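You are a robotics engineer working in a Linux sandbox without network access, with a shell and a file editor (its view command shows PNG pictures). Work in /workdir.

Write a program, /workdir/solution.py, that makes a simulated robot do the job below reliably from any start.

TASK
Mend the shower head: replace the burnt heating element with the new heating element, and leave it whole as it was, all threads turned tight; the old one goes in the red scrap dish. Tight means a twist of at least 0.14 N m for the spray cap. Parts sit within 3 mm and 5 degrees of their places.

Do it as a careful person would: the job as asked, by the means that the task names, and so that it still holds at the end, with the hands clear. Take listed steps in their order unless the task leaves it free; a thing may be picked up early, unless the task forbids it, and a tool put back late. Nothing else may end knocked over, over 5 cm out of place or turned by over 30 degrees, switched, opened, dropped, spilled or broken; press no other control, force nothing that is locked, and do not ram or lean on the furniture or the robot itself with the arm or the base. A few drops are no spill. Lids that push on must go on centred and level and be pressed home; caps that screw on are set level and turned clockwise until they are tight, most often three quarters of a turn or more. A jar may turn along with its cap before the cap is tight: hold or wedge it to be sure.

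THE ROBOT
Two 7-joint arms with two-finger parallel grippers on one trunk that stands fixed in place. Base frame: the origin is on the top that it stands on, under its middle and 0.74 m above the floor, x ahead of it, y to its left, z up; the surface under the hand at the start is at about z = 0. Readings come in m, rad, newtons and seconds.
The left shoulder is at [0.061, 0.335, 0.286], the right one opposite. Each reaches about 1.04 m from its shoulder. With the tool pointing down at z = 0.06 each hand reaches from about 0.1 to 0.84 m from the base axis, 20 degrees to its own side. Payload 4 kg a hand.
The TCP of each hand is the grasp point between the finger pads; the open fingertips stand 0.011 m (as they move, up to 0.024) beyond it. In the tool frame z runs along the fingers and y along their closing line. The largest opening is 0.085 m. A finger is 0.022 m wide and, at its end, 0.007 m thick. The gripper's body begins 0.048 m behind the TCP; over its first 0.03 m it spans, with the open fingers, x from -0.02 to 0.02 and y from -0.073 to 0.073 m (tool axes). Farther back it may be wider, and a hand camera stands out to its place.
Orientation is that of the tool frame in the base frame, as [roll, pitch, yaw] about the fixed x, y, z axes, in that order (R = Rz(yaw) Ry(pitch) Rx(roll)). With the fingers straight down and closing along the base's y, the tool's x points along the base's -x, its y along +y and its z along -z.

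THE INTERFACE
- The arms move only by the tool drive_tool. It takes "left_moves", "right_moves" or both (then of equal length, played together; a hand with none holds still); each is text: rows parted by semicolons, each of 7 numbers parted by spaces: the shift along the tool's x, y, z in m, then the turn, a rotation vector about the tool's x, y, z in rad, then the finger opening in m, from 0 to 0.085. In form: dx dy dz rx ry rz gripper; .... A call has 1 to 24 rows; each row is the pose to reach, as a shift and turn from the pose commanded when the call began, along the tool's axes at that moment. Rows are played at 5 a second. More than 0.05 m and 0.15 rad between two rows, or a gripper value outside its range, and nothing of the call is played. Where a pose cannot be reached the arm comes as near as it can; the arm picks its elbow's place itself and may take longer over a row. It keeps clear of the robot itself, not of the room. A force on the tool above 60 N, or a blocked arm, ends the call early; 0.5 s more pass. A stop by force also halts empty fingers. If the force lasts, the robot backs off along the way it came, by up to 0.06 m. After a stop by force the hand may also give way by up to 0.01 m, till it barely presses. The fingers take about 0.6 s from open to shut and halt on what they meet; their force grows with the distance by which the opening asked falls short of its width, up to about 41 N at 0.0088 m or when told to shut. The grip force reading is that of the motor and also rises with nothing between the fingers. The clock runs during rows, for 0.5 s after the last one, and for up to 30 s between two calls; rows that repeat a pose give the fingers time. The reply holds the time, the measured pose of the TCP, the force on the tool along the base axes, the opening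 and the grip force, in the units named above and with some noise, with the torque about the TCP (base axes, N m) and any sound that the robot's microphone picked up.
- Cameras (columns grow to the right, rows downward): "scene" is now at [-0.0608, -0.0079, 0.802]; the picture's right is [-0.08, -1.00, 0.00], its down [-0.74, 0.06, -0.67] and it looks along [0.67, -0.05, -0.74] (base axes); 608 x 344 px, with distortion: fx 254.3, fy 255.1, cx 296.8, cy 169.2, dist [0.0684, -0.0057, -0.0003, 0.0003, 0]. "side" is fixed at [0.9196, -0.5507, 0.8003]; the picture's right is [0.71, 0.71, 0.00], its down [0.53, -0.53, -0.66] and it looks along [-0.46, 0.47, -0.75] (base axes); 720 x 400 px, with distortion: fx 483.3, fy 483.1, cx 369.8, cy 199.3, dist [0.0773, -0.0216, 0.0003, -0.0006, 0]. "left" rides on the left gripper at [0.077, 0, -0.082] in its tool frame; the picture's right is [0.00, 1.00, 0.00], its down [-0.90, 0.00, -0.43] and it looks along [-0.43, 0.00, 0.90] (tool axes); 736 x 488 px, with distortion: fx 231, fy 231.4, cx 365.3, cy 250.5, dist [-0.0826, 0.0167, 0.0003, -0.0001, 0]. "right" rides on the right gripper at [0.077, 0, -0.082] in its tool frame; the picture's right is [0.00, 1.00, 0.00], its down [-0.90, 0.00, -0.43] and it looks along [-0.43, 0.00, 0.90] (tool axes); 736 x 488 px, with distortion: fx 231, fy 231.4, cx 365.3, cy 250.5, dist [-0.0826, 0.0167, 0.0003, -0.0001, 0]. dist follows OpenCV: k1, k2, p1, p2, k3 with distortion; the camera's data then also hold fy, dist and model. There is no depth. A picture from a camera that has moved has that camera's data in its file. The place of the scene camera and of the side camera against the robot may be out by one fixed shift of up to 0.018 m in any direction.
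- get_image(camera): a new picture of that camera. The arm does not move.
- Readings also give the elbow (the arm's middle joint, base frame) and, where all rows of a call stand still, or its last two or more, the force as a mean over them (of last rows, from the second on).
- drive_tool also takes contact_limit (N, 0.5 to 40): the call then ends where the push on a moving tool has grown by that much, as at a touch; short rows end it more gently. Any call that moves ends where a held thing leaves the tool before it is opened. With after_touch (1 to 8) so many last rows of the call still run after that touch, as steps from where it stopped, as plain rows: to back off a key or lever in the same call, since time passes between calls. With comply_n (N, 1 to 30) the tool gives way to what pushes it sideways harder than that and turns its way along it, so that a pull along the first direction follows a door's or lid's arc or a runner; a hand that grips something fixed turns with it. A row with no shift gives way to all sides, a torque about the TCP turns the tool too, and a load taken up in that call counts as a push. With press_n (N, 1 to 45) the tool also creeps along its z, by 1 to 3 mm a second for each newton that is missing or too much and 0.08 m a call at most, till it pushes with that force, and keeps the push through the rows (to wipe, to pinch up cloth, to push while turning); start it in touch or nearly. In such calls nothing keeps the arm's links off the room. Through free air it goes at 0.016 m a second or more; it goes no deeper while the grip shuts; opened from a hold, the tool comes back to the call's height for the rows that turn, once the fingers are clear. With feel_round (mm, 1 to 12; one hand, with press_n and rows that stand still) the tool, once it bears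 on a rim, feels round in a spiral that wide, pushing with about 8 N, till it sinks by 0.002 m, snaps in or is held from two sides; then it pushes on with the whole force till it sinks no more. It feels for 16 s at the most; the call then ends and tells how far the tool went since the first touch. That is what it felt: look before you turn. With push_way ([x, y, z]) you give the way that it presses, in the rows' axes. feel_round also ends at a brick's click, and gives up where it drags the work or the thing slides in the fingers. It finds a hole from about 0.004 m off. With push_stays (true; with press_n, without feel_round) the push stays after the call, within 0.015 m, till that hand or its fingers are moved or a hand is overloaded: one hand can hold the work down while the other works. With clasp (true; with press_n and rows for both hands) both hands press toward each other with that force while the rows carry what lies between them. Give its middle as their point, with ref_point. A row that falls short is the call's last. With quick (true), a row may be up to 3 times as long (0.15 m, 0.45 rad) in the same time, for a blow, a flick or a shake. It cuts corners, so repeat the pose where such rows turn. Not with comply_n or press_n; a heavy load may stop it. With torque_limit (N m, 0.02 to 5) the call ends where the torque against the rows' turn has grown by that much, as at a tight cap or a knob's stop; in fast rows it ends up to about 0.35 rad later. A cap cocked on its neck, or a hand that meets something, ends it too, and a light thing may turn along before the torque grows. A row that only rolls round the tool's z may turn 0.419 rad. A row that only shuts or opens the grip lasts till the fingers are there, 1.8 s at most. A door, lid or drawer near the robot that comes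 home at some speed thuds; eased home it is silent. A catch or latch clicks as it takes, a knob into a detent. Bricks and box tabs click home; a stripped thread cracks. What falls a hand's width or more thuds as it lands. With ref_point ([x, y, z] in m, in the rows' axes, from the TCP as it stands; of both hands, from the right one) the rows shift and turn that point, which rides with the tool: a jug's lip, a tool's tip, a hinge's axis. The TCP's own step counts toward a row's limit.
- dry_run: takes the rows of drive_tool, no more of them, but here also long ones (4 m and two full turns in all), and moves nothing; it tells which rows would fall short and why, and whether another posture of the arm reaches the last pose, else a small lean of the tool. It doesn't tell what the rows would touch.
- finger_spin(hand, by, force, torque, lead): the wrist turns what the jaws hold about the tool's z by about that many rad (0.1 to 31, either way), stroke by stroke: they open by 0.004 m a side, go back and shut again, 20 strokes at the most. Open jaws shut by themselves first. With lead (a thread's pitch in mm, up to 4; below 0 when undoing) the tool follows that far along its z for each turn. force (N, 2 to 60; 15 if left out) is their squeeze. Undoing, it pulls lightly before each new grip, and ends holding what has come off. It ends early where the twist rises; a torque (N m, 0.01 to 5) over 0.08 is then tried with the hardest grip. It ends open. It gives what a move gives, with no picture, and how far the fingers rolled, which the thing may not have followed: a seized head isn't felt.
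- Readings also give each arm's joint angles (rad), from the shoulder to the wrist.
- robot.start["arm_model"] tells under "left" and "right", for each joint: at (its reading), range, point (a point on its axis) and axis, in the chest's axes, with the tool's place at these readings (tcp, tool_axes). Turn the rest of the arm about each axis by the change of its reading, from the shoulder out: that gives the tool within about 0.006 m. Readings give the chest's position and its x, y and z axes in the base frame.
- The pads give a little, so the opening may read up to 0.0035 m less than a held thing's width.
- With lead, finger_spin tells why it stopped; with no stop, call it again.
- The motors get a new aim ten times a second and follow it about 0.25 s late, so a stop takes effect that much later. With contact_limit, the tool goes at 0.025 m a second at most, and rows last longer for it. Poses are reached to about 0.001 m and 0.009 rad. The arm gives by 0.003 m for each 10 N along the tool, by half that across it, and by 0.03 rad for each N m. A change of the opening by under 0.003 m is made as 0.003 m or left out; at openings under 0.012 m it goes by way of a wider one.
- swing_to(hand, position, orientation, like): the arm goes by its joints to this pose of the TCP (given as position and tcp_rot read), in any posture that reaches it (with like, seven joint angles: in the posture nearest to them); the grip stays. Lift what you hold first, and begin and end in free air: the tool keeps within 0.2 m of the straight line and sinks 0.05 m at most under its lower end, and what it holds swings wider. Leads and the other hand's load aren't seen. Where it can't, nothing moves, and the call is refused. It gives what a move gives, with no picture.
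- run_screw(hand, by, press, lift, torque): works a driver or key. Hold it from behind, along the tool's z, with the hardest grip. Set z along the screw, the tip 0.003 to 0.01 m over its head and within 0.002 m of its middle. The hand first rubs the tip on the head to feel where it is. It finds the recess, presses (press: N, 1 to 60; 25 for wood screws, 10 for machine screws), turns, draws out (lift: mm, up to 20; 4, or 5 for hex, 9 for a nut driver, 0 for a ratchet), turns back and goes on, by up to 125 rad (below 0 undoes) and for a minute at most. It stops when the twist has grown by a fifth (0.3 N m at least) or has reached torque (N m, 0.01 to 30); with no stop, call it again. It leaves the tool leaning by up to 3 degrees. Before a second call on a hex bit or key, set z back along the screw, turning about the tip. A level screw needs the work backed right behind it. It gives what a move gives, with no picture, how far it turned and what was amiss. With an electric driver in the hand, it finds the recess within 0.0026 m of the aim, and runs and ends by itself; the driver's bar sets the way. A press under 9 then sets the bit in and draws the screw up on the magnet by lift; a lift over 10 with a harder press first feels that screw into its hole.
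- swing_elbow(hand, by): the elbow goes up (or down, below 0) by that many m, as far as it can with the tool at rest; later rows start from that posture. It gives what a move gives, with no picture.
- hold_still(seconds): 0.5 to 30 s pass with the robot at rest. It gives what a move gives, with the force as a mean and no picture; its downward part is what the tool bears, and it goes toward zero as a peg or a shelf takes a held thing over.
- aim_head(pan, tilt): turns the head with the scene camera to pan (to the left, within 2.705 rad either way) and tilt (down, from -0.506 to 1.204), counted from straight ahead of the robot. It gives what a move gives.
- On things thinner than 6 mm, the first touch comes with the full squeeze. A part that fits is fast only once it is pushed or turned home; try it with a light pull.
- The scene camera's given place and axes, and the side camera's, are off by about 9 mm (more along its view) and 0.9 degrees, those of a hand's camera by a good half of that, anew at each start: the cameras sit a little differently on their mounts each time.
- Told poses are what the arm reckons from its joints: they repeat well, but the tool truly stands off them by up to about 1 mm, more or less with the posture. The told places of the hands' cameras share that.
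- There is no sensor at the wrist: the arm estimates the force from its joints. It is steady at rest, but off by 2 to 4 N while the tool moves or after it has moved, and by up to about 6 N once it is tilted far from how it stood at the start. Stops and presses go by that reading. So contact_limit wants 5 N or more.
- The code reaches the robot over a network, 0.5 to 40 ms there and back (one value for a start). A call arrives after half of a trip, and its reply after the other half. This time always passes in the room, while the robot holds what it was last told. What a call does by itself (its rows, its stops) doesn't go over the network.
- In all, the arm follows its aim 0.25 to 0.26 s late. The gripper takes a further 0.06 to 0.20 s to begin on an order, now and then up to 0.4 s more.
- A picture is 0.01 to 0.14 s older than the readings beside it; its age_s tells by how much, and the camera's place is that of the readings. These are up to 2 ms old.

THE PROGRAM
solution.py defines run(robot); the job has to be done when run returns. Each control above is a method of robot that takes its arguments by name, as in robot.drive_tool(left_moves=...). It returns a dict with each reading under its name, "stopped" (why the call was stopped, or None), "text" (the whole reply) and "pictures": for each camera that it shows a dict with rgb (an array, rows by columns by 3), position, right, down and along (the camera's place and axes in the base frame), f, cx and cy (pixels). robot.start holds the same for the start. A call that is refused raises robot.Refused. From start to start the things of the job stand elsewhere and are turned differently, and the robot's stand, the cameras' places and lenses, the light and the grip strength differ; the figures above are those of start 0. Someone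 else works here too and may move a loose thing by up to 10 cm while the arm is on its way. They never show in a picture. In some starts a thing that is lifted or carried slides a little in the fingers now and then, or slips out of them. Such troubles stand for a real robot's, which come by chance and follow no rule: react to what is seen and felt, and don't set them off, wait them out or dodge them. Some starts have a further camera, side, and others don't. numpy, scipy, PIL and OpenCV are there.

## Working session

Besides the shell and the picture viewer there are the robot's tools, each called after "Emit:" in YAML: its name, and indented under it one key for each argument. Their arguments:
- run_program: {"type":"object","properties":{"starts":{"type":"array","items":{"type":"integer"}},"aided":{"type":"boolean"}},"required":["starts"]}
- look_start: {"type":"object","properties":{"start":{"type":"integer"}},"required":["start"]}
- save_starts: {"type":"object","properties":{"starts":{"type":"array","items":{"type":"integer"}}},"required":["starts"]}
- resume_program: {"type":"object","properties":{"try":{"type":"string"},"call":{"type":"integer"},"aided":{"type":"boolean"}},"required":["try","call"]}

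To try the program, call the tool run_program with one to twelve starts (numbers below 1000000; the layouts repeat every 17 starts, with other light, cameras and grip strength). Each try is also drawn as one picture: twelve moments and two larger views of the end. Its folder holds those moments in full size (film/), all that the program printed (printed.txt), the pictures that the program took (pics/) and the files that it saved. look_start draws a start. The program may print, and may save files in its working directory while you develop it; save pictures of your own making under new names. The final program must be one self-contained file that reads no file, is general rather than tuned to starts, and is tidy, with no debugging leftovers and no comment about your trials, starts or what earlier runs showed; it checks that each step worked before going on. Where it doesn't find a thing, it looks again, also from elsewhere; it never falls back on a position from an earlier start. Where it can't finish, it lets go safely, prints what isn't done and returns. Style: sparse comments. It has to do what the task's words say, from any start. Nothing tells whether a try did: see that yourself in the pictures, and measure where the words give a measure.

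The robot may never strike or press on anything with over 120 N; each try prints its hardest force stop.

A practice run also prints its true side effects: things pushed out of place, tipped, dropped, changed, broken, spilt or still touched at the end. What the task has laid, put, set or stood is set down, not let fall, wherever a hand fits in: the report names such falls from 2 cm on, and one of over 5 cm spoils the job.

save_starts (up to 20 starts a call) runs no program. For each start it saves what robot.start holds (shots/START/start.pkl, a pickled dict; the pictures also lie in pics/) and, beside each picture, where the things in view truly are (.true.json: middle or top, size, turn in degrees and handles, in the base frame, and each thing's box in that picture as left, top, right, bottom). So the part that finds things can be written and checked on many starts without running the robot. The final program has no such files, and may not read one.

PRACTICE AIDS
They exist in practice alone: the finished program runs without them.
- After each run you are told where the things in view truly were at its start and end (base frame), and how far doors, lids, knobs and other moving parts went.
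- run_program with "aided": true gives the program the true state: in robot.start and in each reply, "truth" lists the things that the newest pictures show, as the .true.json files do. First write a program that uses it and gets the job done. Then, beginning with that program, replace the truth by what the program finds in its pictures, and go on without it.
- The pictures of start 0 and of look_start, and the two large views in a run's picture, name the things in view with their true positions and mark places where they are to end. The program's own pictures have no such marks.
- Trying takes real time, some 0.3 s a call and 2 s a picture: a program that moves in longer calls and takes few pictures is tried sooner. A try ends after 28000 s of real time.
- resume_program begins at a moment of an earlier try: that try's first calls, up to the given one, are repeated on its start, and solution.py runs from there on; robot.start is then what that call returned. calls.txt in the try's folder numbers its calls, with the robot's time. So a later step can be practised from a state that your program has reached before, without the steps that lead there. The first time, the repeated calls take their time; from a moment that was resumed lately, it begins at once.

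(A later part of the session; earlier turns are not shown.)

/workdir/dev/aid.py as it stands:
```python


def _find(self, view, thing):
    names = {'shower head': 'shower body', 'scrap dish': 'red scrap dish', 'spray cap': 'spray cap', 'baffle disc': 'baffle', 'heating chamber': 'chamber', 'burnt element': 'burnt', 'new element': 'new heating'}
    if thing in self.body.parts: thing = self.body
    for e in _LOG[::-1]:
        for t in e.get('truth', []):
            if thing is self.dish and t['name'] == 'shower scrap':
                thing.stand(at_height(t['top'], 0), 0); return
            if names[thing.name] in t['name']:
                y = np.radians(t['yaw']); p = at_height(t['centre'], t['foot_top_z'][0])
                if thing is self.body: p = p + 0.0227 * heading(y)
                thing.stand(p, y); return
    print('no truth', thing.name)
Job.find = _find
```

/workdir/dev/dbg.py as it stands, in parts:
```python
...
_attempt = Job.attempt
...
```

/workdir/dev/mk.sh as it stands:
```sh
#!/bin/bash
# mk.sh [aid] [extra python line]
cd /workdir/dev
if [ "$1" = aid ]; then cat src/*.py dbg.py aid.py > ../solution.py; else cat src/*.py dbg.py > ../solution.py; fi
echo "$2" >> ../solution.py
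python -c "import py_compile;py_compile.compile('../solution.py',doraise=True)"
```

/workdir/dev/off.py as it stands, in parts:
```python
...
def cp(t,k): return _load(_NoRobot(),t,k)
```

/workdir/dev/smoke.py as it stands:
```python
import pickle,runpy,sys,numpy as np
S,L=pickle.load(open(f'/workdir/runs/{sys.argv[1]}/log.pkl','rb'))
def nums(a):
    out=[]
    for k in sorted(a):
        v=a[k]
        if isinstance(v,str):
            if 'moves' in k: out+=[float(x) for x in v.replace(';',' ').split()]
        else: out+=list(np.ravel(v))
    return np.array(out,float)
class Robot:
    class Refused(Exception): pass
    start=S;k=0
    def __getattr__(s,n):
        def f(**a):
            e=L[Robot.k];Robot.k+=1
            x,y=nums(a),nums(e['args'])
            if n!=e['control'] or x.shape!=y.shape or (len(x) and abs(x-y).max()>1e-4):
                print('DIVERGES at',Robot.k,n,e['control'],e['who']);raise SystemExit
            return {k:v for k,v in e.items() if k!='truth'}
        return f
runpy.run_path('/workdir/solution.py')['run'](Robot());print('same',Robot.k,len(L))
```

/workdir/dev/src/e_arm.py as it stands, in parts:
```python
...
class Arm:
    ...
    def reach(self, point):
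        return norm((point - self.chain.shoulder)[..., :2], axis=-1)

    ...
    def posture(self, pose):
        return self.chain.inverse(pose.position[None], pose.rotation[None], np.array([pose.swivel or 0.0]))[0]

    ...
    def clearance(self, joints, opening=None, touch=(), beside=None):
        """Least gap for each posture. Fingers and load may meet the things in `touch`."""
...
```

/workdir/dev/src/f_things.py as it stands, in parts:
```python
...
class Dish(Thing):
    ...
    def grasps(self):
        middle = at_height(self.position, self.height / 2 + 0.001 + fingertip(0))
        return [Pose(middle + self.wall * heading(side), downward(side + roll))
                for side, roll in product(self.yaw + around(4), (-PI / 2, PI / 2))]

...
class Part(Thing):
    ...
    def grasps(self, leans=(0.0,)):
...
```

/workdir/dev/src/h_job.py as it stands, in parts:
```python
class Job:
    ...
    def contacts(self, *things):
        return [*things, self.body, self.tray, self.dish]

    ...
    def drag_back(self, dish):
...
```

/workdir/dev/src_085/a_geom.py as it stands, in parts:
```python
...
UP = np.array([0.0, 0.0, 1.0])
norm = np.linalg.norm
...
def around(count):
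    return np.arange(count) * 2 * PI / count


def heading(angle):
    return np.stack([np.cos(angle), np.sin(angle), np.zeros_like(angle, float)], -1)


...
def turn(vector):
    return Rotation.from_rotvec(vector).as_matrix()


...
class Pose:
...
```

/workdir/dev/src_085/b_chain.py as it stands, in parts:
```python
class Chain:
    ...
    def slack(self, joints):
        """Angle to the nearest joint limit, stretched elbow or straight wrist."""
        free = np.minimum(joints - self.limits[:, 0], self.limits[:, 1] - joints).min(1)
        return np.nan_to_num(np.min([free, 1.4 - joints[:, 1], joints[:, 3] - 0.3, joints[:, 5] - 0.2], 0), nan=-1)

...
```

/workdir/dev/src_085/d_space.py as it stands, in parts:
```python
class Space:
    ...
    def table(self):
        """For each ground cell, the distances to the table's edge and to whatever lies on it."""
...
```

```bash
cd /workdir/dev && cat src/e_arm.py
```

```text
def sounds(reply):
    return ''.join(line for line in reply['text'].splitlines() if line.startswith('heard'))


class Rig:
    """The robot with its latest readings."""

    def __init__(self, robot):
        self.robot, self.reading, self.heard = robot, dict(robot.start), ''
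        self.space = Space()
        head = np.array(robot.start['pictures']['scene']['position'])
        self.mast = np.linspace(0.05 * UP, head, 16), np.r_[0.07, 0.06, [0.04] * 13, 0.1]
        self.arms = [Arm(self, side) for side in ('left', 'right')]
        self.arms[0].partner, self.arms[1].partner = self.arms[::-1]

    def call(self, control, **arguments):
        try:
            reply = getattr(self.robot, control)(**arguments)
        except self.robot.Refused as refusal:
            raise Refusal(f'{control} was refused ({refusal})') from None
        self.reading.update(reply)
        self.heard += sounds(reply)
        return reply

    def look(self, camera):
        spheres, solids, mount = [self.mast] if camera != 'scene' else [], [], np.zeros(6)
        for arm in self.arms:
            (centres,), radii = arm.spheres()
            if arm.side == camera:
                centres, radii, mount = centres[:ELBOW], radii[:ELBOW], arm.mount
                solids = [solid.moved(arm.position, arm.rotation) for solid in gripper_solids(arm.width)]
            spheres.append((centres, radii))
        picture = self.call('get_image', camera=camera)['pictures'][camera]
        view = View(picture, [np.concatenate(values) for values in zip(*spheres)], 7 if camera == 'scene' else 4)
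        return view.mount(mount).hide(solids, 1 if mount.any() else 12)


def shortest_path(cost, free):
    """From node 0 to node 1, testing only the edges of promising paths."""
    tested = set()
    for _ in range(900):
        onward = dijkstra(cost, indices=1, return_predecessors=True)[1]
        if onward[0] < 0:
            break
        path = [0]
        while path[-1] != 1:
            path.append(onward[path[-1]])
        blocked = False
        for a, b in set(zip(path, path[1:])) - tested:
            tested.add((a, b))
            if not free(a, b):
                cost[a, b] = cost[b, a] = np.inf
                blocked = True
        if not blocked:
            return path
    return None


def grow_trees(ends, samples, advance):
    """Grows a tree from each end till they meet. `advance` goes as far as it can toward a posture."""
    trees = [[(end,)] for end in ends]
    for count, sample in enumerate(samples):
        for tree in trees[::(-1) ** count]:
            branch = tree[norm((np.array([b[-1] for b in tree]) - sample) * [6, 6, 4, 5, 2, 3, 1], axis=1).argmin()]
            aim, sample = sample, advance(branch[-1], sample)
            tree.append((*branch, sample))
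        if sample is aim:
            return np.array(trees[0][-1][1:] + trees[1][-1][1:-1])
    return np.zeros((0, 7))


class Arm:
    SWIVELS = (0.0, -0.45, 0.45, -0.9, 0.9)
    MARGIN = 0.018

    def __init__(self, rig, side):
        self.rig, self.side, self.chain = rig, side, Chain(rig.robot.start, side)
        self.partner = self.held = self.last = None
        self.opening, self.narrowest = 0.085, 0.0
        self.load = np.zeros((0, 4))
        self.ledge = np.zeros((0, 3))
        self.mount = np.zeros(6)
        self.passed, self.shunned = [], []  # postures of earlier ways, and those that did not work
        self.random = np.random.default_rng(0)

    def read(self, name):
        return np.array(self.rig.reading[f'{self.side}_{name}'], float)

    position = property(lambda self: self.read('position'))
    rotation = property(lambda self: Rotation.from_euler('xyz', self.read('tcp_rot')).as_matrix())
    yaw = property(lambda self: azimuth(self.rotation[:, 0]))
    joints = property(lambda self: self.read('joint angles'))
    width = property(lambda self: float(self.read('grip_width')))
    emptied = property(lambda self: self.held and self.width < self.narrowest)

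    def reach(self, point):
        return norm((point - self.chain.shoulder)[..., :2], axis=-1)

    def look(self):
        view = self.rig.look(self.side).learn_table(plane(at_height(self.position, 0), 0.2, 0.02))
        if self.held:
            self.held.track(view, self)
            view.hide(self.held.placed())
        return view

    def order(self, control, **arguments):
        reply = self.rig.call(control, **arguments)
        if self.held:
            self.held.carried(self)
        if self.emptied:
            raise Trouble(f'the {self.held.name} slipped out')
        return reply

    def drive(self, rows, **options):
        text = '; '.join(' '.join(f'{v:.5f}' for v in [*row, self.opening]) for row in rows)
        return self.order('drive_tool', **{f'{self.side}_moves': text}, **options)

    def move(self, position, rotation=None, step=0.03, spin=0.14, **options):
        """Goes straight to a pose; tells whether it was stopped on the way."""
        rotation = self.rotation if rotation is None else rotation
        for _ in range(4):
            way = np.r_[(position - self.position) @ self.rotation, turn_vector(self.rotation.T @ rotation)]
            count = int(max(norm(way[:3]) / step, norm(way[3:]) / spin)) + 1
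            reply = self.drive([way * (k + 1) / count for k in range(min(count, 24))], **options)
            if reply['stopped'] or count <= 24:
                break
        return bool(reply['stopped'])

    def settle(self, pose, tip=np.zeros(3)):
        """Goes straight to a pose and trims it till the point `tip` of the tool is in place."""
        self.move(pose.position, pose.rotation, step=0.02)
        for _ in range(4):
            miss = pose.position - self.position + (pose.rotation - self.rotation) @ tip
            if norm(miss * [1, 1, 0.5]) < 0.0003:
                return
            self.move(self.position + 0.75 * miss)
        if norm(miss) > 0.003:
            raise Trouble(f'the {self.side} hand does not reach its place')

    def touch_down(self, pose, beyond, limit=6):
        """Sinks gently to a little under a pose; tells whether it met something."""
        height = np.inf
        while self.move(pose.position - beyond * UP, pose.rotation, step=0.002, contact_limit=limit):
            # The force reading can jump in free air, so an early touch has to come twice.
            if not pose.position[2] + 0.003 < self.position[2] < height - 0.001:
                return True
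            height = self.position[2]
        return False

    def bear_down(self, force):
        """Changes the downward push by steps, against the arm's sideways give; tells whether it holds."""
        place, first = self.position, self.read('force')[2]
        for push in np.linspace(first, force, int(abs(force - first) / 7) + 2)[1:].clip(3):
            back = at_height(place - self.position + 0.00015 * self.read('force'), 0) @ self.rotation
            reply = self.drive([[*back, 0, 0, 0]] * 4, press_n=push, push_way=(-UP @ self.rotation).tolist())
            if reply['stopped'] or 'snap' in sounds(reply) or norm(self.position - place) > 0.008:
                return False
        return True

    def unload(self):
        if self.read('force')[2] > 7:
            self.bear_down(3)

    def withdraw(self):
        self.unload()
        if not self.held:
            self.grip(min(self.width + 0.018, 0.085) if self.opening == 0 else self.opening)
        if self.position[2] < 0.16:
            self.move(self.position + 0.02 * UP, step=0.005)
            self.move(self.position - 0.05 * self.rotation[:, 2], step=0.012)

    def grip(self, opening):
        self.opening = opening
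        self.drive(np.zeros((2, 6)))
        return self.width

    def posture(self, pose):
        return self.chain.inverse(pose.position[None], pose.rotation[None], np.array([pose.swivel or 0.0]))[0]

    def spheres(self, joints=None, opening=None):
        joints = self.joints if joints is None else joints
        on_tool = np.r_[hand_spheres(self.width if opening is None else opening), self.load]
        return self.chain.spheres(np.atleast_2d(joints), on_tool)

    def clearance(self, joints, opening=None, touch=(), beside=None):
        """Least gap for each posture. Fingers and load may meet the things in `touch`."""
        centres, radii = self.spheres(joints, opening)
        tips = len(radii) - 4 - len(self.load)

        def apart(group, others, bulk):
            gaps = (cdist(centres[:, group].reshape(-1, 3), others) - bulk).min(1, initial=1)
            return gaps.reshape(len(centres), -1) - radii[group]

        (others,), bulk = self.partner.spheres() if beside is None else beside
        own = norm(centres[:, HAND:, None] - centres[:, None, :ELBOW], axis=3) - radii[:ELBOW]
        gaps = [self.rig.space.distance(centres[:, ELBOW:tips], [t for t in touch if t.askew]) - radii[ELBOW:tips],
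                self.rig.space.distance(centres[:, tips:], touch, table=not touch) - radii[tips:],
                apart(slice(UPPER_ARM, None), others[HAND:], bulk[HAND:]) * (2.5 if touch else 1),
                apart(slice(UPPER_ARM, None), others[:HAND], bulk[:HAND]),
                apart(slice(UPPER_ARM, None), *self.rig.mast),
                own.min(2) - radii[HAND:]]
        if len(self.ledge):
            # The upper arm may come about as near to a ledge as it does when it turns upright.
            upright = norm((self.ledge - self.chain.shoulder)[:, :2], axis=1).min() - 0.081
            gaps.append(0.04 + 6 * (apart(slice(SHOULDER, ELBOW), self.ledge, 0) - min(upright, 0.025)))
        return np.hstack(gaps).min(1)

    def note_ledge(self, views):
        """A dark top that shows beside the shoulder is taken to be at the worst height."""
        grid = plane(self.chain.shoulder + 0.04 * UP, 0.3, 0.005)
        seen = np.array([view.sees(grid) for view in views])
        dark = np.array([view.sample(cv2.blur(view.mask('black') * 1.0, (5, 5)), grid) > 0.5 for view in views])
        top = seen.any(0) & (dark | ~seen).all(0) & (self.rig.space.distance(grid) < 0.02)
        top = large_parts(ndimage.binary_opening(top, np.ones((3, 3))), 500)
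        self.ledge = grid[top & ~ndimage.binary_erosion(top)]

    def rank(self, poses, shifts=((0,),), **surroundings):
        """Those poses that the arm can take when raised by each of the shifts, the easiest first."""
        poses = [Pose(pose.position, pose.rotation, pose.cost + 0.3 * abs(swivel), swivel)
                 for pose, swivel in product(poses, self.SWIVELS) if pose.swivel in (None, swivel)]
        for shift in shifts:
            if not poses:
                break
            columns = zip(*[(pose.position, pose.rotation, pose.cost, pose.swivel) for pose in poses])
            batch = Pose(*map(np.array, columns)).raised(*shift)
            joints = self.chain.inverse(batch.position, batch.rotation, batch.swivel)
            slack, gaps = self.chain.slack(joints), np.zeros(len(poses))
            if (slack > 0.04).any():
                gaps[slack > 0.04] = self.clearance(joints[slack > 0.04], **surroundings)
            strain = 2 * (0.3 - slack).clip(0) + 1200 * (0.04 - gaps).clip(0) ** 2
            strain += 0.03 * abs(joints - self.joints).max(1)
            strain += sum((1 - norm((joints - posture)[:, :4], axis=1) / 1.2).clip(0) for posture in self.shunned)
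            for pose, cost in zip(poses, strain):
                pose.cost += cost / len(shifts)
            poses = [pose for pose, gap in zip(poses, gaps) if gap > 0.003]
        return sorted(poses, key=lambda pose: pose.cost)

    def choose(self, *options, **surroundings):
        ranked = self.rank(*options, **surroundings)
        if not ranked:
            raise Trouble(f'the {self.side} hand has no room to get there')
        return ranked[0]

    def stopovers(self, ends, wild=False, count=700):
        """Random free postures round the way between two others."""
        uniform, normal = self.random.uniform, self.random.normal
        share = uniform(-0.5, 1.5, (count, 1)).clip(0, 1)
        between = ends[0] + share * (ends[1] - ends[0])
        if not len(self.load):
            between[::3, 0] = uniform(*np.sort(ends[:, 0]), count)[::3]
        position, rotation, _, _ = self.chain.forward(between)
        shift = uniform([-0.3, -0.3, 0], [0.3, 0.3, 0.4], (count, 3)) * uniform(0, 1, (count, 3))
        spread = uniform(0.1, 1, (count, 1))
        twist = turn(spread ** 2 * normal(0, [0.6 * wild, 0.6 * wild, 1], (count, 3)))
        swivel = between[:, 2] * self.chain.signs[2] + normal(0, 0.3 * wild, count)
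        stops = self.chain.inverse(position + spread * shift, twist @ rotation, swivel)
        stops = stops[self.chain.slack(stops) > 0.06]
        return stops[self.clearance(stops) > 0.6 * self.MARGIN][:150] if len(stops) else stops

    def route(self, goal):
        """Postures between here and the goal that straight joint moves join without collision."""
        ends = np.array([self.joints, self.posture(goal)])
        gaps, known = self.clearance(ends), [] if self.held else self.passed[-30:]

        def advance(a, b):
            line = np.linspace(a, b, int(norm((a - b) * [6, 6, 4, 5, 2, 3, 1]) / 0.11) + 2)
            need = np.minimum((gaps - 0.003 + 2 * margin * cdist(line, ends)).min(1), margin)
            for k in range(1, len(line), 24):
                tight = self.clearance(line[k:k + 24]) < need[k:k + 24]
                if tight.any():
                    return line[max(k + tight.argmax() - 3, 0)]
            return b

        for margin, tries in zip(self.MARGIN * np.array([1, 1, 1, 0.6]), (0, 0, 3, 12)):
            samples = [stop for _ in range(tries) for stop in self.stopovers(ends, wild=not len(self.load))]
            branches = grow_trees(ends, samples, advance)
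            nodes = np.vstack([ends, *known, branches, self.stopovers(ends)[:20 if tries else None]])
            tcp = self.chain.forward(nodes)[0]
            lengths = cdist(tcp, tcp) + 0.06 * cdist(nodes, nodes) + 0.03
            path = shortest_path(lengths, lambda a, b: (advance(nodes[a], nodes[b]) == nodes[b]).all())
            if path:
                self.passed += [nodes[k] for k in path[1:-1] if k >= 2 + len(known)]
                return np.concatenate([self.chain.pieces(nodes[a], nodes[b]) for a, b in zip(path, path[1:])])
        self.shunned.append(ends[1])
        raise Trouble(f'the {self.side} arm finds no free way')

    def swing(self, joints, pose=None, splits=3):
        aim = pose or Pose(*(values[0] for values in self.chain.forward(joints[None])[:2]))
        try:
            reply = self.order('swing_to', hand=self.side, position=aim.position.tolist(), like=joints.tolist(),
                               orientation=Rotation.from_matrix(aim.rotation).as_euler('xyz').tolist())
        except Refusal:
            if not splits:
                raise
            self.swing((self.joints + joints) / 2, None, splits - 1)
            return self.swing(joints, pose, splits - 1)
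        if reply['stopped']:
            raise Trouble(f'the {self.side} arm was stopped on its way')

    def go(self, pose):
        *stops, last = self.route(pose)
        for joints in stops:
            self.swing(joints)
        if abs(last - self.joints).max() < 0.2:
            self.move(pose.position, pose.rotation)
        else:
            self.swing(last, pose)

    def twist_room(self, postures, sense, **surroundings):
        """How far the tool can turn about the vertical from each posture, counter-clockwise for sense 1."""
        path = self.chain.rolled(np.array(postures), 0.1 * sense, 56)
        slack, gaps = np.reshape([self.chain.slack(path), self.clearance(path, **surroundings)], (2, -1, len(postures)))
        fine = (slack >= np.minimum(0.08, slack[0] - 0.01)) & (gaps >= np.minimum(0.008, gaps[0] - 0.002))
        return 0.1 * fine[1:].cumprod(0).sum(0)

    def twist(self, angle, pitch=0.0, step=0.3, **options):
        """Turns counter-clockwise and rises along a thread. Any push is built up first."""
        shares = np.linspace(0, 1, int(abs(angle) / step) + 2)[1:]
        shares = np.r_[np.zeros(4 if 'press_n' in options else 0), shares]
        return self.drive(np.outer(shares, [0, 0, -angle * pitch / (2 * PI), 0, 0, -angle]), **options)

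    def rest_pose(self, angle=None):
        """High up with the upper arm upright, by default turned to the arm's own side."""
        angle = 1.2 * np.sign(self.chain.shoulder[1]) if angle is None else angle
        return Pose(at_height(self.chain.shoulder, 0.6) + 0.33 * heading(angle), downward(angle, 0.3, angle + PI))

    def rest(self):
        if self.rest_pose().gap(self) > 0.01:
            self.go(self.rest_pose())

    def rise(self):
        """Up and in from the start pose, before anything is known about the room."""
        out = at_height(self.position - self.chain.shoulder, 0)
        self.move(at_height(self.position, max(self.position[2], 0.38)), step=0.045)
        self.move(at_height(self.chain.shoulder + out * min(1, 0.44 / norm(out)), 0.53),
                  turn(0.3 * heading(azimuth(out) - PI / 2)) @ self.rotation, step=0.045)
```

```bash
cd /workdir/dev; ./mk.sh x "" && python smoke.py 077_start190 2>&1 | tail -5
```

```text
055/056: turn_over handover, lower() bump check, doubt() added; testing via resume 054_start195 call 130
057: 195 recovered fully (src_057). next: regression on slip starts, then final.sh + unaided batch on 202+
058: dev 7/7 on src_057 (slips are random per run)
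062: outline fix ok (src_062). building final, unaided on 202+
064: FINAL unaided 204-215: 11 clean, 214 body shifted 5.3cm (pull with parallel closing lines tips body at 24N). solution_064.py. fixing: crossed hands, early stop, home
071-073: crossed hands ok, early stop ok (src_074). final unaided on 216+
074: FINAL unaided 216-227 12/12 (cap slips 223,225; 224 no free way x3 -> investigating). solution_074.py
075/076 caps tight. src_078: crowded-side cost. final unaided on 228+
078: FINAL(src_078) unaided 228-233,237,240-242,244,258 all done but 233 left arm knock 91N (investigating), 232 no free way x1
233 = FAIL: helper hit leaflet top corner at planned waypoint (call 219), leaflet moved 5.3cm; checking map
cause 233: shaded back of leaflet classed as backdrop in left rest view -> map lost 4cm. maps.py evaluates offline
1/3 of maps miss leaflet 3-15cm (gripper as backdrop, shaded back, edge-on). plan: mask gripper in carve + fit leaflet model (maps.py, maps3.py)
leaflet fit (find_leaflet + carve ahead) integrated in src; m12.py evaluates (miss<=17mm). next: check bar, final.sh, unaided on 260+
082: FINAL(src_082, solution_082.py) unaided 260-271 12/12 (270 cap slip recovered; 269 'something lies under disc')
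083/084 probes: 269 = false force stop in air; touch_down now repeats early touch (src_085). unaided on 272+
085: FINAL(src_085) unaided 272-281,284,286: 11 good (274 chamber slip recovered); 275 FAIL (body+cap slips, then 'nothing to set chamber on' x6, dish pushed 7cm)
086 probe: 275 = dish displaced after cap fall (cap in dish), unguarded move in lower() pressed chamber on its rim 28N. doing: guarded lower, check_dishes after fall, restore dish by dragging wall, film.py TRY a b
DIVERGES at 70 drive_tool drive_tool ['bring_near', 'set_down', 'lower', 'move', 'order']
cpu 8
same 70 303
```

Emit:
run_program:
  starts: [292,290,291]

```text
start 292: the program ran to its end; ended at 782 s after 458 calls; force stops 0; side effects: none; picture: runs/087_start292/film.png
truly, at the start (base frame, m): shower body middle [0.534, -0.041, 0.033], turned 24.0 degrees; new heating element middle [0.663, 0.177, 0.026], turned 49.0 degrees; spray cap middle [0.555, -0.032, 0.084], turned 24.0 degrees; shower scrap top [0.375, -0.134, 0.004], turned 45.0 degrees; shower leaflet middle [0.32, 0.283, 0.133], turned 39.0 degrees; red scrap dish middle [0.375, -0.134, 0.013], turned 45.0 degrees; small green tray middle [0.663, 0.177, 0.006], turned 49.0 degrees
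truly, at the end (base frame, m): shower body middle [0.534, -0.041, 0.033], turned 24.0 degrees; new heating element middle [0.554, -0.031, 0.058], turned 24.0 degrees; spray cap middle [0.554, -0.031, 0.084], turned 20.0 degrees; burnt heating element middle [0.373, -0.134, 0.026], turned 0.0 degrees; shower scrap top [0.375, -0.134, 0.004], turned 45.0 degrees
truly, parts that move: syrup box flap turns from 0 (shut) to 150 (open) degrees: 4 at the start, 4 to 4 on the way, 4 at the end
The new element is in, the shower head is shut tight and the burnt element is in the dish.
cpu 55

start 290: the program ran to its end; ended at 610 s after 395 calls; force stops 0; side effects: none; picture: runs/087_start290/film.png
truly, at the start (base frame, m): shower body middle [0.237, 0.089, 0.033], turned 75.0 degrees; new heating element middle [0.234, 0.324, 0.026], turned 68.0 degrees; spray cap middle [0.243, 0.111, 0.084], turned 75.0 degrees; shower scrap top [0.169, -0.114, 0.004], turned 90.0 degrees; red scrap dish middle [0.169, -0.114, 0.013], turned 90.0 degrees; small green tray middle [0.234, 0.324, 0.006], turned 68.0 degrees
truly, at the end (base frame, m): shower body middle [0.239, 0.095, 0.033], turned 81.0 degrees; new heating element middle [0.242, 0.117, 0.058], turned 81.0 degrees; spray cap middle [0.242, 0.117, 0.084], turned 82.0 degrees; burnt heating element middle [0.169, -0.112, 0.026], turned 68.0 degrees; shower scrap top [0.169, -0.114, 0.004], turned 90.0 degrees
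  T@56 calibrate
Trouble: the pictures of the spray cap do not agree.
The new element is in, the shower head is shut tight and the burnt element is in the dish.
cpu 26

start 291: the program ran to its end; ended at 724 s after 442 calls; force stops 0; side effects: none; picture: runs/087_start291/film.png
truly, at the start (base frame, m): shower body middle [0.577, -0.024, 0.033], turned 31.0 degrees; new heating element middle [0.673, 0.204, 0.026], turned 10.0 degrees; spray cap middle [0.596, -0.012, 0.084], turned 31.0 degrees; shower scrap top [0.363, -0.089, 0.004], turned 55.0 degrees; shower leaflet middle [0.308, 0.275, 0.133], turned 32.0 degrees; small green tray middle [0.673, 0.204, 0.006], turned 10.0 degrees; red scrap dish middle [0.363, -0.089, 0.013], turned 55.0 degrees
truly, at the end (base frame, m): shower body middle [0.578, -0.024, 0.033], turned 31.0 degrees; new heating element middle [0.597, -0.012, 0.058], turned 32.0 degrees; spray cap middle [0.597, -0.012, 0.084], turned 25.0 degrees; burnt heating element middle [0.364, -0.092, 0.026], turned 90.0 degrees; shower scrap top [0.363, -0.089, 0.004], turned 55.0 degrees; guava middle [0.062, 0.859, 0.395], turned -45.0 degrees; guava middle [-0.018, 0.811, 0.395], turned -45.0 degrees; medicine box middle [-0.055, 0.928, 0.404], turned 43.0 degrees
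truly, parts that move: syrup box flap turns from 0 (shut) to 150 (open) degrees: 4 at the start, 4 to 4 on the way, 4 at the end
The new element is in, the shower head is shut tight and the burnt element is in the dish.
cpu 44
```

```bash
cd /workdir/dev && cat >> dbg.py <<'EOF'

def _shove(name, angle=0.45, dist=0.07):
    def _f(job):
        dish, arm = getattr(job, name), job.main
        before = Pose(dish.position, dish.rotation)
        edge, bare = job.space.table()
        def room(p):
            k = np.unravel_index(norm(job.space.ground - p, axis=2).argmin(), edge.shape)
            pillars = [q for t in job.space.things if t is not dish for q in t.pillars()]
            return min(edge[k], min(norm((p - top)[:2]) - r for top, r in pillars))
        goal = max(dish.position + dist * heading(around(16)), key=room)
        print('shove', dish.position, '->', goal, 'room', room(goal))
        dish.home = Pose(goal, turn(angle * UP) @ dish.rotation)
        print(_attempt(job, lambda: job.drag_back(dish)), 'shoved', len(_LOG), dish.position, np.degrees(dish.yaw))
        dish.home = None; dish.position, dish.rotation = before.position, before.rotation
        job.fallen = True
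        _attempt(job, job.recover); print('checked', len(_LOG), dish.position, np.degrees(dish.yaw), dish.home and dish.home.position)
    return _f
EOF
cat ../runs/087_start292/steps.txt; cat ../runs/087_start290/steps.txt; cat ../runs/087_start291/steps.txt; ./mk.sh x "_RESUME=('087_start292',13); _STAGE=_shove('dish')"
```

```text
[(0, 0), (1, 11), (2, 43), (3, 57), (4, 74), (5, 121), (6, 164), (7, 184), (8, 236), (9, 281), (10, 313), (11, 345), (12, 369), (13, 437), (14, 454), (15, 454)][(0, 0), (1, 11), (2, 43), (3, 73), (4, 73), (5, 73), (6, 114), (7, 136), (8, 184), (9, 226), (10, 258), (11, 310), (12, 333), (13, 391), (14, 391), (15, 391)][(0, 0), (1, 11), (2, 44), (3, 58), (4, 75), (5, 119), (6, 162), (7, 178), (8, 230), (9, 273), (10, 306), (11, 339), (12, 367), (13, 417), (14, 438), (15, 438)]
```

Emit:
resume_program:
  try: "087_start292"
  call: 437

```text
start 292: the program ran to its end; ended at 812 s after 47 calls; force stops 0; side effects: none; picture: runs/088_start292/film.png
truly, at the start (base frame, m): shower body middle [0.534, -0.041, 0.033], turned 24.0 degrees; new heating element middle [0.663, 0.177, 0.026], turned 49.0 degrees; spray cap middle [0.555, -0.032, 0.084], turned 24.0 degrees; shower scrap top [0.375, -0.134, 0.004], turned 45.0 degrees; shower leaflet middle [0.32, 0.283, 0.133], turned 39.0 degrees; red scrap dish middle [0.375, -0.134, 0.013], turned 45.0 degrees; small green tray middle [0.663, 0.177, 0.006], turned 49.0 degrees
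truly, at the end (base frame, m): shower body middle [0.534, -0.041, 0.033], turned 24.0 degrees; new heating element middle [0.555, -0.032, 0.058], turned 24.0 degrees; spray cap middle [0.555, -0.032, 0.084], turned 20.0 degrees; burnt heating element middle [0.373, -0.134, 0.026], turned 0.0 degrees; shower scrap top [0.375, -0.134, 0.004], turned 45.0 degrees
truly, parts that move: kitchen light switch slides from 0 (shut) to 4 (open) mm: -0 at the start, -0 to -0 on the way, -0 at the end
shove [ 0.3737 -0.134   0.    ] -> [ 0.4005 -0.1987  0.    ] room 0.056768544577020234
  T@1 drag_back/approach/choose
Trouble: the right hand has no room to get there.
  T@6 drag_back/approach/choose
Trouble: the right hand has no room to get there.
  T@9 drag_back/approach/choose
Trouble: the right hand has no room to get there.
  T@12 drag_back/approach/choose
Trouble: the right hand has no room to get there.
  T@15 drag_back/approach/choose
Trouble: the right hand has no room to get there.
  T@18 drag_back/approach/choose
Trouble: the right hand has no room to get there.
the right hand has no room to get there shoved 18 [ 0.3737 -0.134   0.    ] -44.97005705797418
checked 25 [ 0.3771 -0.1334  0.    ] -44.511690821869514 None
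cpu 3
```

```bash
cd /workdir/dev && cat src/d_space.py src/a_geom.py; grep -n "def hand_spheres" -A22 src/b_chain.py; cat off.py | head -40
```

```text
class Space:
    """The room round the robot. What no camera has looked through counts as taken."""

    CELL, ORIGIN, SHAPE = 0.015, np.array([-0.6, -1.2, 0.0]), (122, 161, 44)
    CEILING, OVERHANG = 0.48, 0.38

    def __init__(self):
        self.grid = self.ORIGIN + self.CELL * np.moveaxis(np.indices(self.SHAPE), 0, -1)
        self.ground = self.grid[:, :, 0]
        self.taken = self.grid[..., 2] <= self.CEILING
        self.wood, self.plain = np.zeros((2, *self.SHAPE[:2]))
        self.things = []
        self.refresh()

    def refresh(self):
        level = int(self.OVERHANG / self.CELL)
        self.taken[..., level:] = np.logical_and.accumulate(self.taken[..., level:], 2)
        labels, _ = ndimage.label(self.taken)
        self.taken &= np.isin(labels, labels[..., :3]) | large_parts(self.taken, 2000)
        outside, inside = (ndimage.distance_transform_edt(mask) for mask in (~self.taken, self.taken))
        self.field = self.CELL * (outside - inside)

    def carve(self, view, shower, leaflet):
        """Frees what surely lies in front of table, floor, flat things, shower and leaflet."""
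        rings = [at_height(shower, z) + r * heading(around(16)) for r, z in ((0.135, 0.02), (0.075, 0.11))]
        backdrop = view.mask('backdrop').astype(np.uint8)
        pixels, inside = view.project(np.concatenate(rings))
        if inside.any():
            cv2.fillConvexPoly(backdrop, cv2.convexHull(pixels[inside].astype(np.int32)), 1)
        if leaflet:
            planes = ConvexHull(leaflet.points).equations
            planes = planes[planes @ [*view.position, 1] > 0]
            ahead = (self.grid @ planes[:, :3].T + planes[:, 3] > 0.02).any(-1)
            self.free(view, backdrop | leaflet.shade(view, 3 * view.doubt) & view.mask('bright'), ahead)
            backdrop &= ~leaflet.shade(view, 1)
        self.free(view, backdrop, True)
        # The table's grain runs one way, while the floor is speckled.
        speckle = view.sample(cv2.blur(np.sqrt(abs(cv2.cornerMinEigenVal(view.light, 5))), (5, 5)), self.ground)
        wood = view.sample(view.mask('wood') * backdrop * view.clear, self.ground) > 0.99
        if wood.any():
            self.wood += wood
            self.plain += wood & (speckle < np.sqrt(np.percentile(speckle[wood], [10, 80]).prod()).clip(0.011, 0.016))

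    def free(self, view, backdrop, cells):
        backdrop = large_parts(cv2.morphologyEx(backdrop, cv2.MORPH_CLOSE, np.ones((3, 3))), 2500) * view.clear
        sure = cv2.distanceTransform(backdrop.astype(np.uint8), cv2.DIST_L2, 3) > view.doubt
        self.taken[self.taken & cells] = view.sample(sure, self.grid[self.taken & cells]) < 0.5

    def table(self):
        """For each ground cell, the distances to the table's edge and to whatever lies on it."""
        plain = ndimage.binary_opening(self.plain > 0.55 * self.wood, iterations=2)
        labels, _ = ndimage.label(plain)
        near = np.min([norm(self.ground - at_height(t.position, 0), axis=2) for t in self.things], 0) < 0.2
        cells = np.argwhere(plain & np.isin(labels, labels[near]) & large_parts(plain, 100))
        top = np.zeros(plain.shape, np.uint8)
        if len(cells):
            cv2.fillConvexPoly(top, cv2.convexHull(cells[:, ::-1].astype(np.int32)), 1)
        return [self.CELL * ndimage.distance_transform_edt(m) for m in (top, self.wood > 0)]

    def distance(self, points, ignored=(), table=True):
        cells = np.moveaxis((points - self.ORIGIN) / self.CELL, -1, 0)
        gap = ndimage.map_coordinates(self.field, cells, order=1, mode='nearest')
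        if table:
            gap = np.minimum(gap, points[..., 2])
        for thing in self.things:
            if thing not in ignored:
                for top, radius in thing.pillars():
                    aside, above = norm(points[..., :2] - top[:2], axis=-1) - radius, points[..., 2] - top[2]
                    within = np.maximum(aside, above).clip(None, 0)
                    gap = np.minimum(gap, np.hypot(aside.clip(0), above.clip(0)) + within)
        return gap


def find_leaflet(views, work):
    """The solid of a printed board that leans back on its foot and faces the work, if there is one."""
    slope, half, foot = np.array([-0.153, 0, 0.265]), np.array([0, 0.21, 0]), np.array([-0.193, 0, 0])
    face = slope / 2 + 0.95 * lattice(7, 2) @ [slope / 2, half]
    samples = np.r_[face, 0.95 * lattice(9, 1) * half - 0.05 * foot]
    weights = np.where(samples[:, 2] > 0, 1, -0.8) / len(face)
    places, steps = plane(work, 0.6, 0.05).reshape(-1, 3), lattice(5, 3) * [0.04, 0.04, 0.25]
    guesses = np.array([at_height(p, azimuth(work - p) + angle) for p in places for angle in np.linspace(-1, 1, 7)])
    for scale, keep in ((1, 8), (0.5, 3), (0.25, 1), (0.12, 1), (0, 1)):
        positions, rotations, scores = guesses * [1, 1, 0], turn(guesses * UP), 0
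        points = positions[:, None] + samples @ rotations.transpose(0, 2, 1)
        for view in views:
            rays = view.position - points.mean(1)
            facing = 3 * (rays * (rotations @ [0.87, 0, 0.5])).sum(1) / norm(rays, axis=1)
            scores += facing.clip(0, 1) * (view.sample(view.print_marks, points) @ weights) / view.doubt ** 2
        best = np.argsort(-scores)[:keep]
        guesses = (guesses[best, None] + scale * steps).reshape(-1, 3)
    solid = Solid([corner + side * half for corner in (0, slope, foot) for side in (-1, 1)])
    return solid.moved(positions[best[0]], rotations[best[0]]) if scores.max() > 0.04 else None


def large_parts(mask, least):
    labels, _ = ndimage.label(mask)
    return (np.bincount(labels.ravel()) >= least)[labels] & (labels > 0)


"""Replaces the burnt heating element of a shower head with two arms."""
from contextlib import suppress
from functools import cached_property, partial
from itertools import product

import cv2
import numpy as np
from scipy import ndimage
from scipy.optimize import least_squares
from scipy.sparse.csgraph import dijkstra
from scipy.spatial import ConvexHull
from scipy.spatial.distance import cdist
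from scipy.spatial.transform import Rotation

PI = np.pi
UP = np.array([0.0, 0.0, 1.0])
norm = np.linalg.norm


class Trouble(Exception):
    """A step did not work."""


class Refusal(Trouble):
    """The robot did not take an order."""


FAULTS = Trouble, ValueError, IndexError, cv2.error  # a useless picture can leave a fit without data


def wrap(angle, period=2 * PI):
    return (angle + period / 2) % period - period / 2


def around(count):
    return np.arange(count) * 2 * PI / count


def heading(angle):
    return np.stack([np.cos(angle), np.sin(angle), np.zeros_like(angle, float)], -1)


def azimuth(vector):
    return np.arctan2(vector[..., 1], vector[..., 0])


def at_height(point, z):
    return np.array([point[0], point[1], z])


def turn(vector):
    return Rotation.from_rotvec(vector).as_matrix()


def turn_vector(rotation):
    return Rotation.from_matrix(rotation).as_rotvec()


def downward(yaw, lean=0.0, toward=0.0):
    """Fingers down, camera side at `yaw`, the wrist leaning to the azimuth `toward`."""
    level = np.column_stack([heading(yaw), heading(yaw - PI / 2), -UP])
    return turn(lean * heading(toward + PI / 2)) @ level


class Pose:
    def __init__(self, position, rotation, cost=0.0, swivel=None):
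        self.position, self.rotation, self.cost, self.swivel = position, rotation, cost, swivel

    def raised(self, rise, back=0.0, out=0.0):
        """Higher up, back from the camera's side and drawn out along the fingers."""
        shift = rise * UP - back * heading(azimuth(self.rotation[..., 0])) - out * self.rotation[..., 2]
        return Pose(self.position + shift, self.rotation, self.cost, self.swivel)

    def moved(self, motion):
        return Pose(self.position + motion[:3], turn(motion[3:]) @ self.rotation)

    def gap(self, other):
        return norm(self.position - other.position) + 0.04 * norm(self.rotation - other.rotation)


93:def hand_spheres(opening):
94-    """Spheres in the tool frame; the last four are the fingers."""
95-    spheres = [(0, 0, z, 0.044) for z in (-0.26, -0.22, -0.18, -0.14, -0.1)]
96-    spheres += [(0.085, y, -0.097, 0.022) for y in (-0.04, -0.013, 0.013, 0.04)] + [(0.05, 0, -0.135, 0.03)]
97-    half, tip = opening / 2, fingertip(opening)
98-    jaw = [(0.03 + 0.56 * half, -0.06, 0.024), (0.016 + half, tip - 0.052, 0.02),
99-           (0.003 + half, tip - 0.028, 0.012), (0.002 + half, tip - 0.009, 0.011)]
100-    return np.array(spheres + [(0, side * y, z, r) for y, z, r in jaw for side in (-1, 1)])
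101-
102-
103-def gripper_solids(opening):
104-    """What a hand's camera sees of its own gripper, in the tool frame."""
105-    half, tip = opening / 2, fingertip(opening)
106-    sections = [box((-x, x), ys, [z]) for x, ys, z in (
107-        (0.011, (half, half + 0.007), tip),
108-        (0.0135, (half, half + 0.013), tip - 0.014),
109-        (0.0135, (half, half + 0.016), tip - 0.036),
110-        (0.019, (half + 0.002, half + 0.028), tip - 0.046),
111-        (0.02, (0, 0.04 + 0.5 * half), -0.075))]
112-    pieces = [np.r_[a, b] * [1, side, 1] for a, b in zip(sections, sections[1:]) for side in (-1, 1)]
113-    return [Solid(points) for points in pieces + [box((-0.02, 0.025), (-0.03, 0.03), (-0.058, -0.08))]]
114-
115-
from util import *
exec(compile(src()+open('dbg.py').read(),'solution','exec'))
def replay(t,n=9999):
    J=Job(_Replay(None,f'/workdir/runs/{t}/log.pkl',n))
    try: J.run()
    except Exception as e: print('end',repr(e))
    return J
def mapimg(J):
    sp=J.space;edge,bare=sp.table();h=(sp.taken*sp.grid[...,2]).max(2)
    a=np.dstack([h/.48*255,(edge>0)*100+(np.minimum(edge,bare)>0)*80,sp.taken[...,12]*255])
    for p in [t.position for t in sp.things]+[x.chain.shoulder for x in J.rig.arms]: i,j=((p-sp.ORIGIN)/sp.CELL).round().astype(int)[:2];a[i-1:i+2,j-1:j+2]=255
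    return a[::-1,::-1][5:105,20:140]
def views(run,s,sel=lambda k,e:True):
    S,L=log(run,s);out=[]
    if 'scene' not in S['pictures'] or 'arm_model' not in S: S=next(x for x in (pickle.load(open(f,'rb'))[0] for f in sorted(glob.glob(f'/workdir/runs/*_start{s}/log.pkl'))) if 'scene' in x['pictures'] and 'arm_model' in x)
    class FR: start=S
    rig=Rig(FR)
    for k,e in enumerate(L,1):
        if e['pictures'] and sel(k,e):
            rig.reading.update(e);rig.call=lambda *a,**b:e
            for a,m in zip(rig.arms,e['mounts']): a.mount=m
            v=rig.look(list(e['pictures'])[0]);v.e=e;v.k=k;out.append(v)
    return out
def rect(v,c,reach,cell):
    g=plane(np.array(c,float),reach,cell)
    return np.dstack([v.sample(v.rgb[...,i],g) for i in range(3)])[::-1,::-1].copy()
class _NoRobot:
    Refused=KeyError
    def __getattr__(s,n): raise StopIteration(n)
def cp(t,k): return _load(_NoRobot(),t,k)
```

```bash
cd /workdir/dev && cat > m17.py <<'EOF'
from off import *
for t in ('087_start292','087_start290','087_start291'):
  for k in (13,14):
    J=cp(t,k); arm=J.main
    for dish in (J.dish,J.tray):
        print(t,k,dish.name,dish.position,'body',J.body.position, 'reach', round(arm.reach(dish.position),2))
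        for name,touch in (('contacts',J.contacts(dish)),('+old',J.contacts(J.old))):
            out=[]
            for p in dish.grasps():
                j=arm.posture(p)
                out.append('%.0f/%.2f'%(1000*arm.clearance(j,opening=0.02,touch=touch)[0], arm.chain.slack(j[None])[0]))
            print('  ',name,*out)
EOF
python m17.py
```

```text
087_start292 13 scrap dish [ 0.3737 -0.134   0.    ] body [0.4067 0.0325 0.    ] reach 0.37
   contacts 0/0.25 0/0.26 0/0.32 0/0.32 0/0.22 0/0.03 0/0.15 0/0.15
   +old 0/0.25 0/0.26 0/0.32 0/0.32 0/0.22 0/0.03 0/0.15 0/0.15
087_start292 13 tray [0.6656 0.1838 0.    ] body [0.4067 0.0325 0.    ] reach 0.79
   contacts nan/-1.00 nan/-1.00 nan/-1.00 nan/-1.00 28/-0.04 28/-0.04 nan/-1.00 nan/-1.00
   +old nan/-1.00 nan/-1.00 nan/-1.00 nan/-1.00 28/-0.04 28/-0.04 nan/-1.00 nan/-1.00
087_start292 14 scrap dish [ 0.3737 -0.134   0.    ] body [ 0.5542 -0.031   0.    ] reach 0.37
   contacts 0/0.25 0/0.26 0/0.32 0/0.32 0/0.22 0/0.03 0/0.15 0/0.15
   +old 0/0.25 0/0.26 0/0.32 0/0.32 0/0.22 0/0.03 0/0.15 0/0.15
087_start292 14 tray [0.6656 0.1838 0.    ] body [ 0.5542 -0.031   0.    ] reach 0.79
   contacts nan/-1.00 nan/-1.00 nan/-1.00 nan/-1.00 28/-0.04 28/-0.04 nan/-1.00 nan/-1.00
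   +old nan/-1.00 nan/-1.00 nan/-1.00 nan/-1.00 28/-0.04 28/-0.04 nan/-1.00 nan/-1.00
087_start290 13 scrap dish [ 0.1688 -0.1128  0.    ] body [0.2421 0.1171 0.    ] reach 0.24
   contacts 0/0.00 0/0.00 0/0.04 -4/0.04 -5/-0.09 1/-0.09 1/-0.15 1/-0.15
   +old 0/0.00 0/0.00 0/0.04 -4/0.04 -5/-0.09 1/-0.09 1/-0.15 1/-0.15
087_start290 13 tray [0.2317 0.3402 0.    ] body [0.2421 0.1171 0.    ] reach 0.69
   contacts nan/-1.00 nan/-1.00 -6/0.15 -23/0.13 -1/0.38 17/0.38 28/-0.06 28/0.22
   +old nan/-1.00 nan/-1.00 -6/0.15 -23/0.13 -1/0.38 17/0.38 28/-0.06 28/0.22
087_start290 14 scrap dish [ 0.1688 -0.1128  0.    ] body [0.2421 0.1171 0.    ] reach 0.24
   contacts 0/0.00 0/0.00 0/0.04 -4/0.04 -5/-0.09 1/-0.09 1/-0.15 1/-0.15
   +old 0/0.00 0/0.00 0/0.04 -4/0.04 -5/-0.09 1/-0.09 1/-0.15 1/-0.15
087_start290 14 tray [0.2317 0.3402 0.    ] body [0.2421 0.1171 0.    ] reach 0.69
   contacts nan/-1.00 nan/-1.00 -6/0.15 -23/0.13 -1/0.38 17/0.38 28/-0.06 28/0.22
   +old nan/-1.00 nan/-1.00 -6/0.15 -23/0.13 -1/0.38 17/0.38 28/-0.06 28/0.22
087_start291 13 scrap dish [ 0.3639 -0.091   0.    ] body [ 0.5137 -0.1193  0.    ] reach 0.39
   contacts 1/0.30 1/0.30 1/0.36 1/0.36 0/0.25 0/0.10 0/0.18 0/0.18
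   +old 1/0.30 1/0.30 1/0.36 1/0.36 0/0.25 0/0.10 0/0.18 0/0.18
087_start291 13 tray [0.6677 0.1896 0.    ] body [ 0.5137 -0.1193  0.    ] reach 0.8
   contacts nan/-1.00 nan/-1.00 nan/-1.00 nan/-1.00 nan/-1.00 nan/-1.00 nan/-1.00 nan/-1.00
   +old nan/-1.00 nan/-1.00 nan/-1.00 nan/-1.00 nan/-1.00 nan/-1.00 nan/-1.00 nan/-1.00
087_start291 14 scrap dish [ 0.3639 -0.091   0.    ] body [ 0.5971 -0.0118  0.    ] reach 0.39
   contacts 1/0.30 1/0.30 1/0.36 1/0.36 0/0.25 0/0.10 0/0.18 0/0.18
   +old 1/0.30 1/0.30 1/0.36 1/0.36 0/0.25 0/0.10 0/0.18 0/0.18
087_start291 14 tray [0.6677 0.1896 0.    ] body [ 0.5971 -0.0118  0.    ] reach 0.8
   contacts nan/-1.00 nan/-1.00 nan/-1.00 nan/-1.00 nan/-1.00 nan/-1.00 nan/-1.00 nan/-1.00
   +old nan/-1.00 nan/-1.00 nan/-1.00 nan/-1.00 nan/-1.00 nan/-1.00 nan/-1.00 nan/-1.00
```

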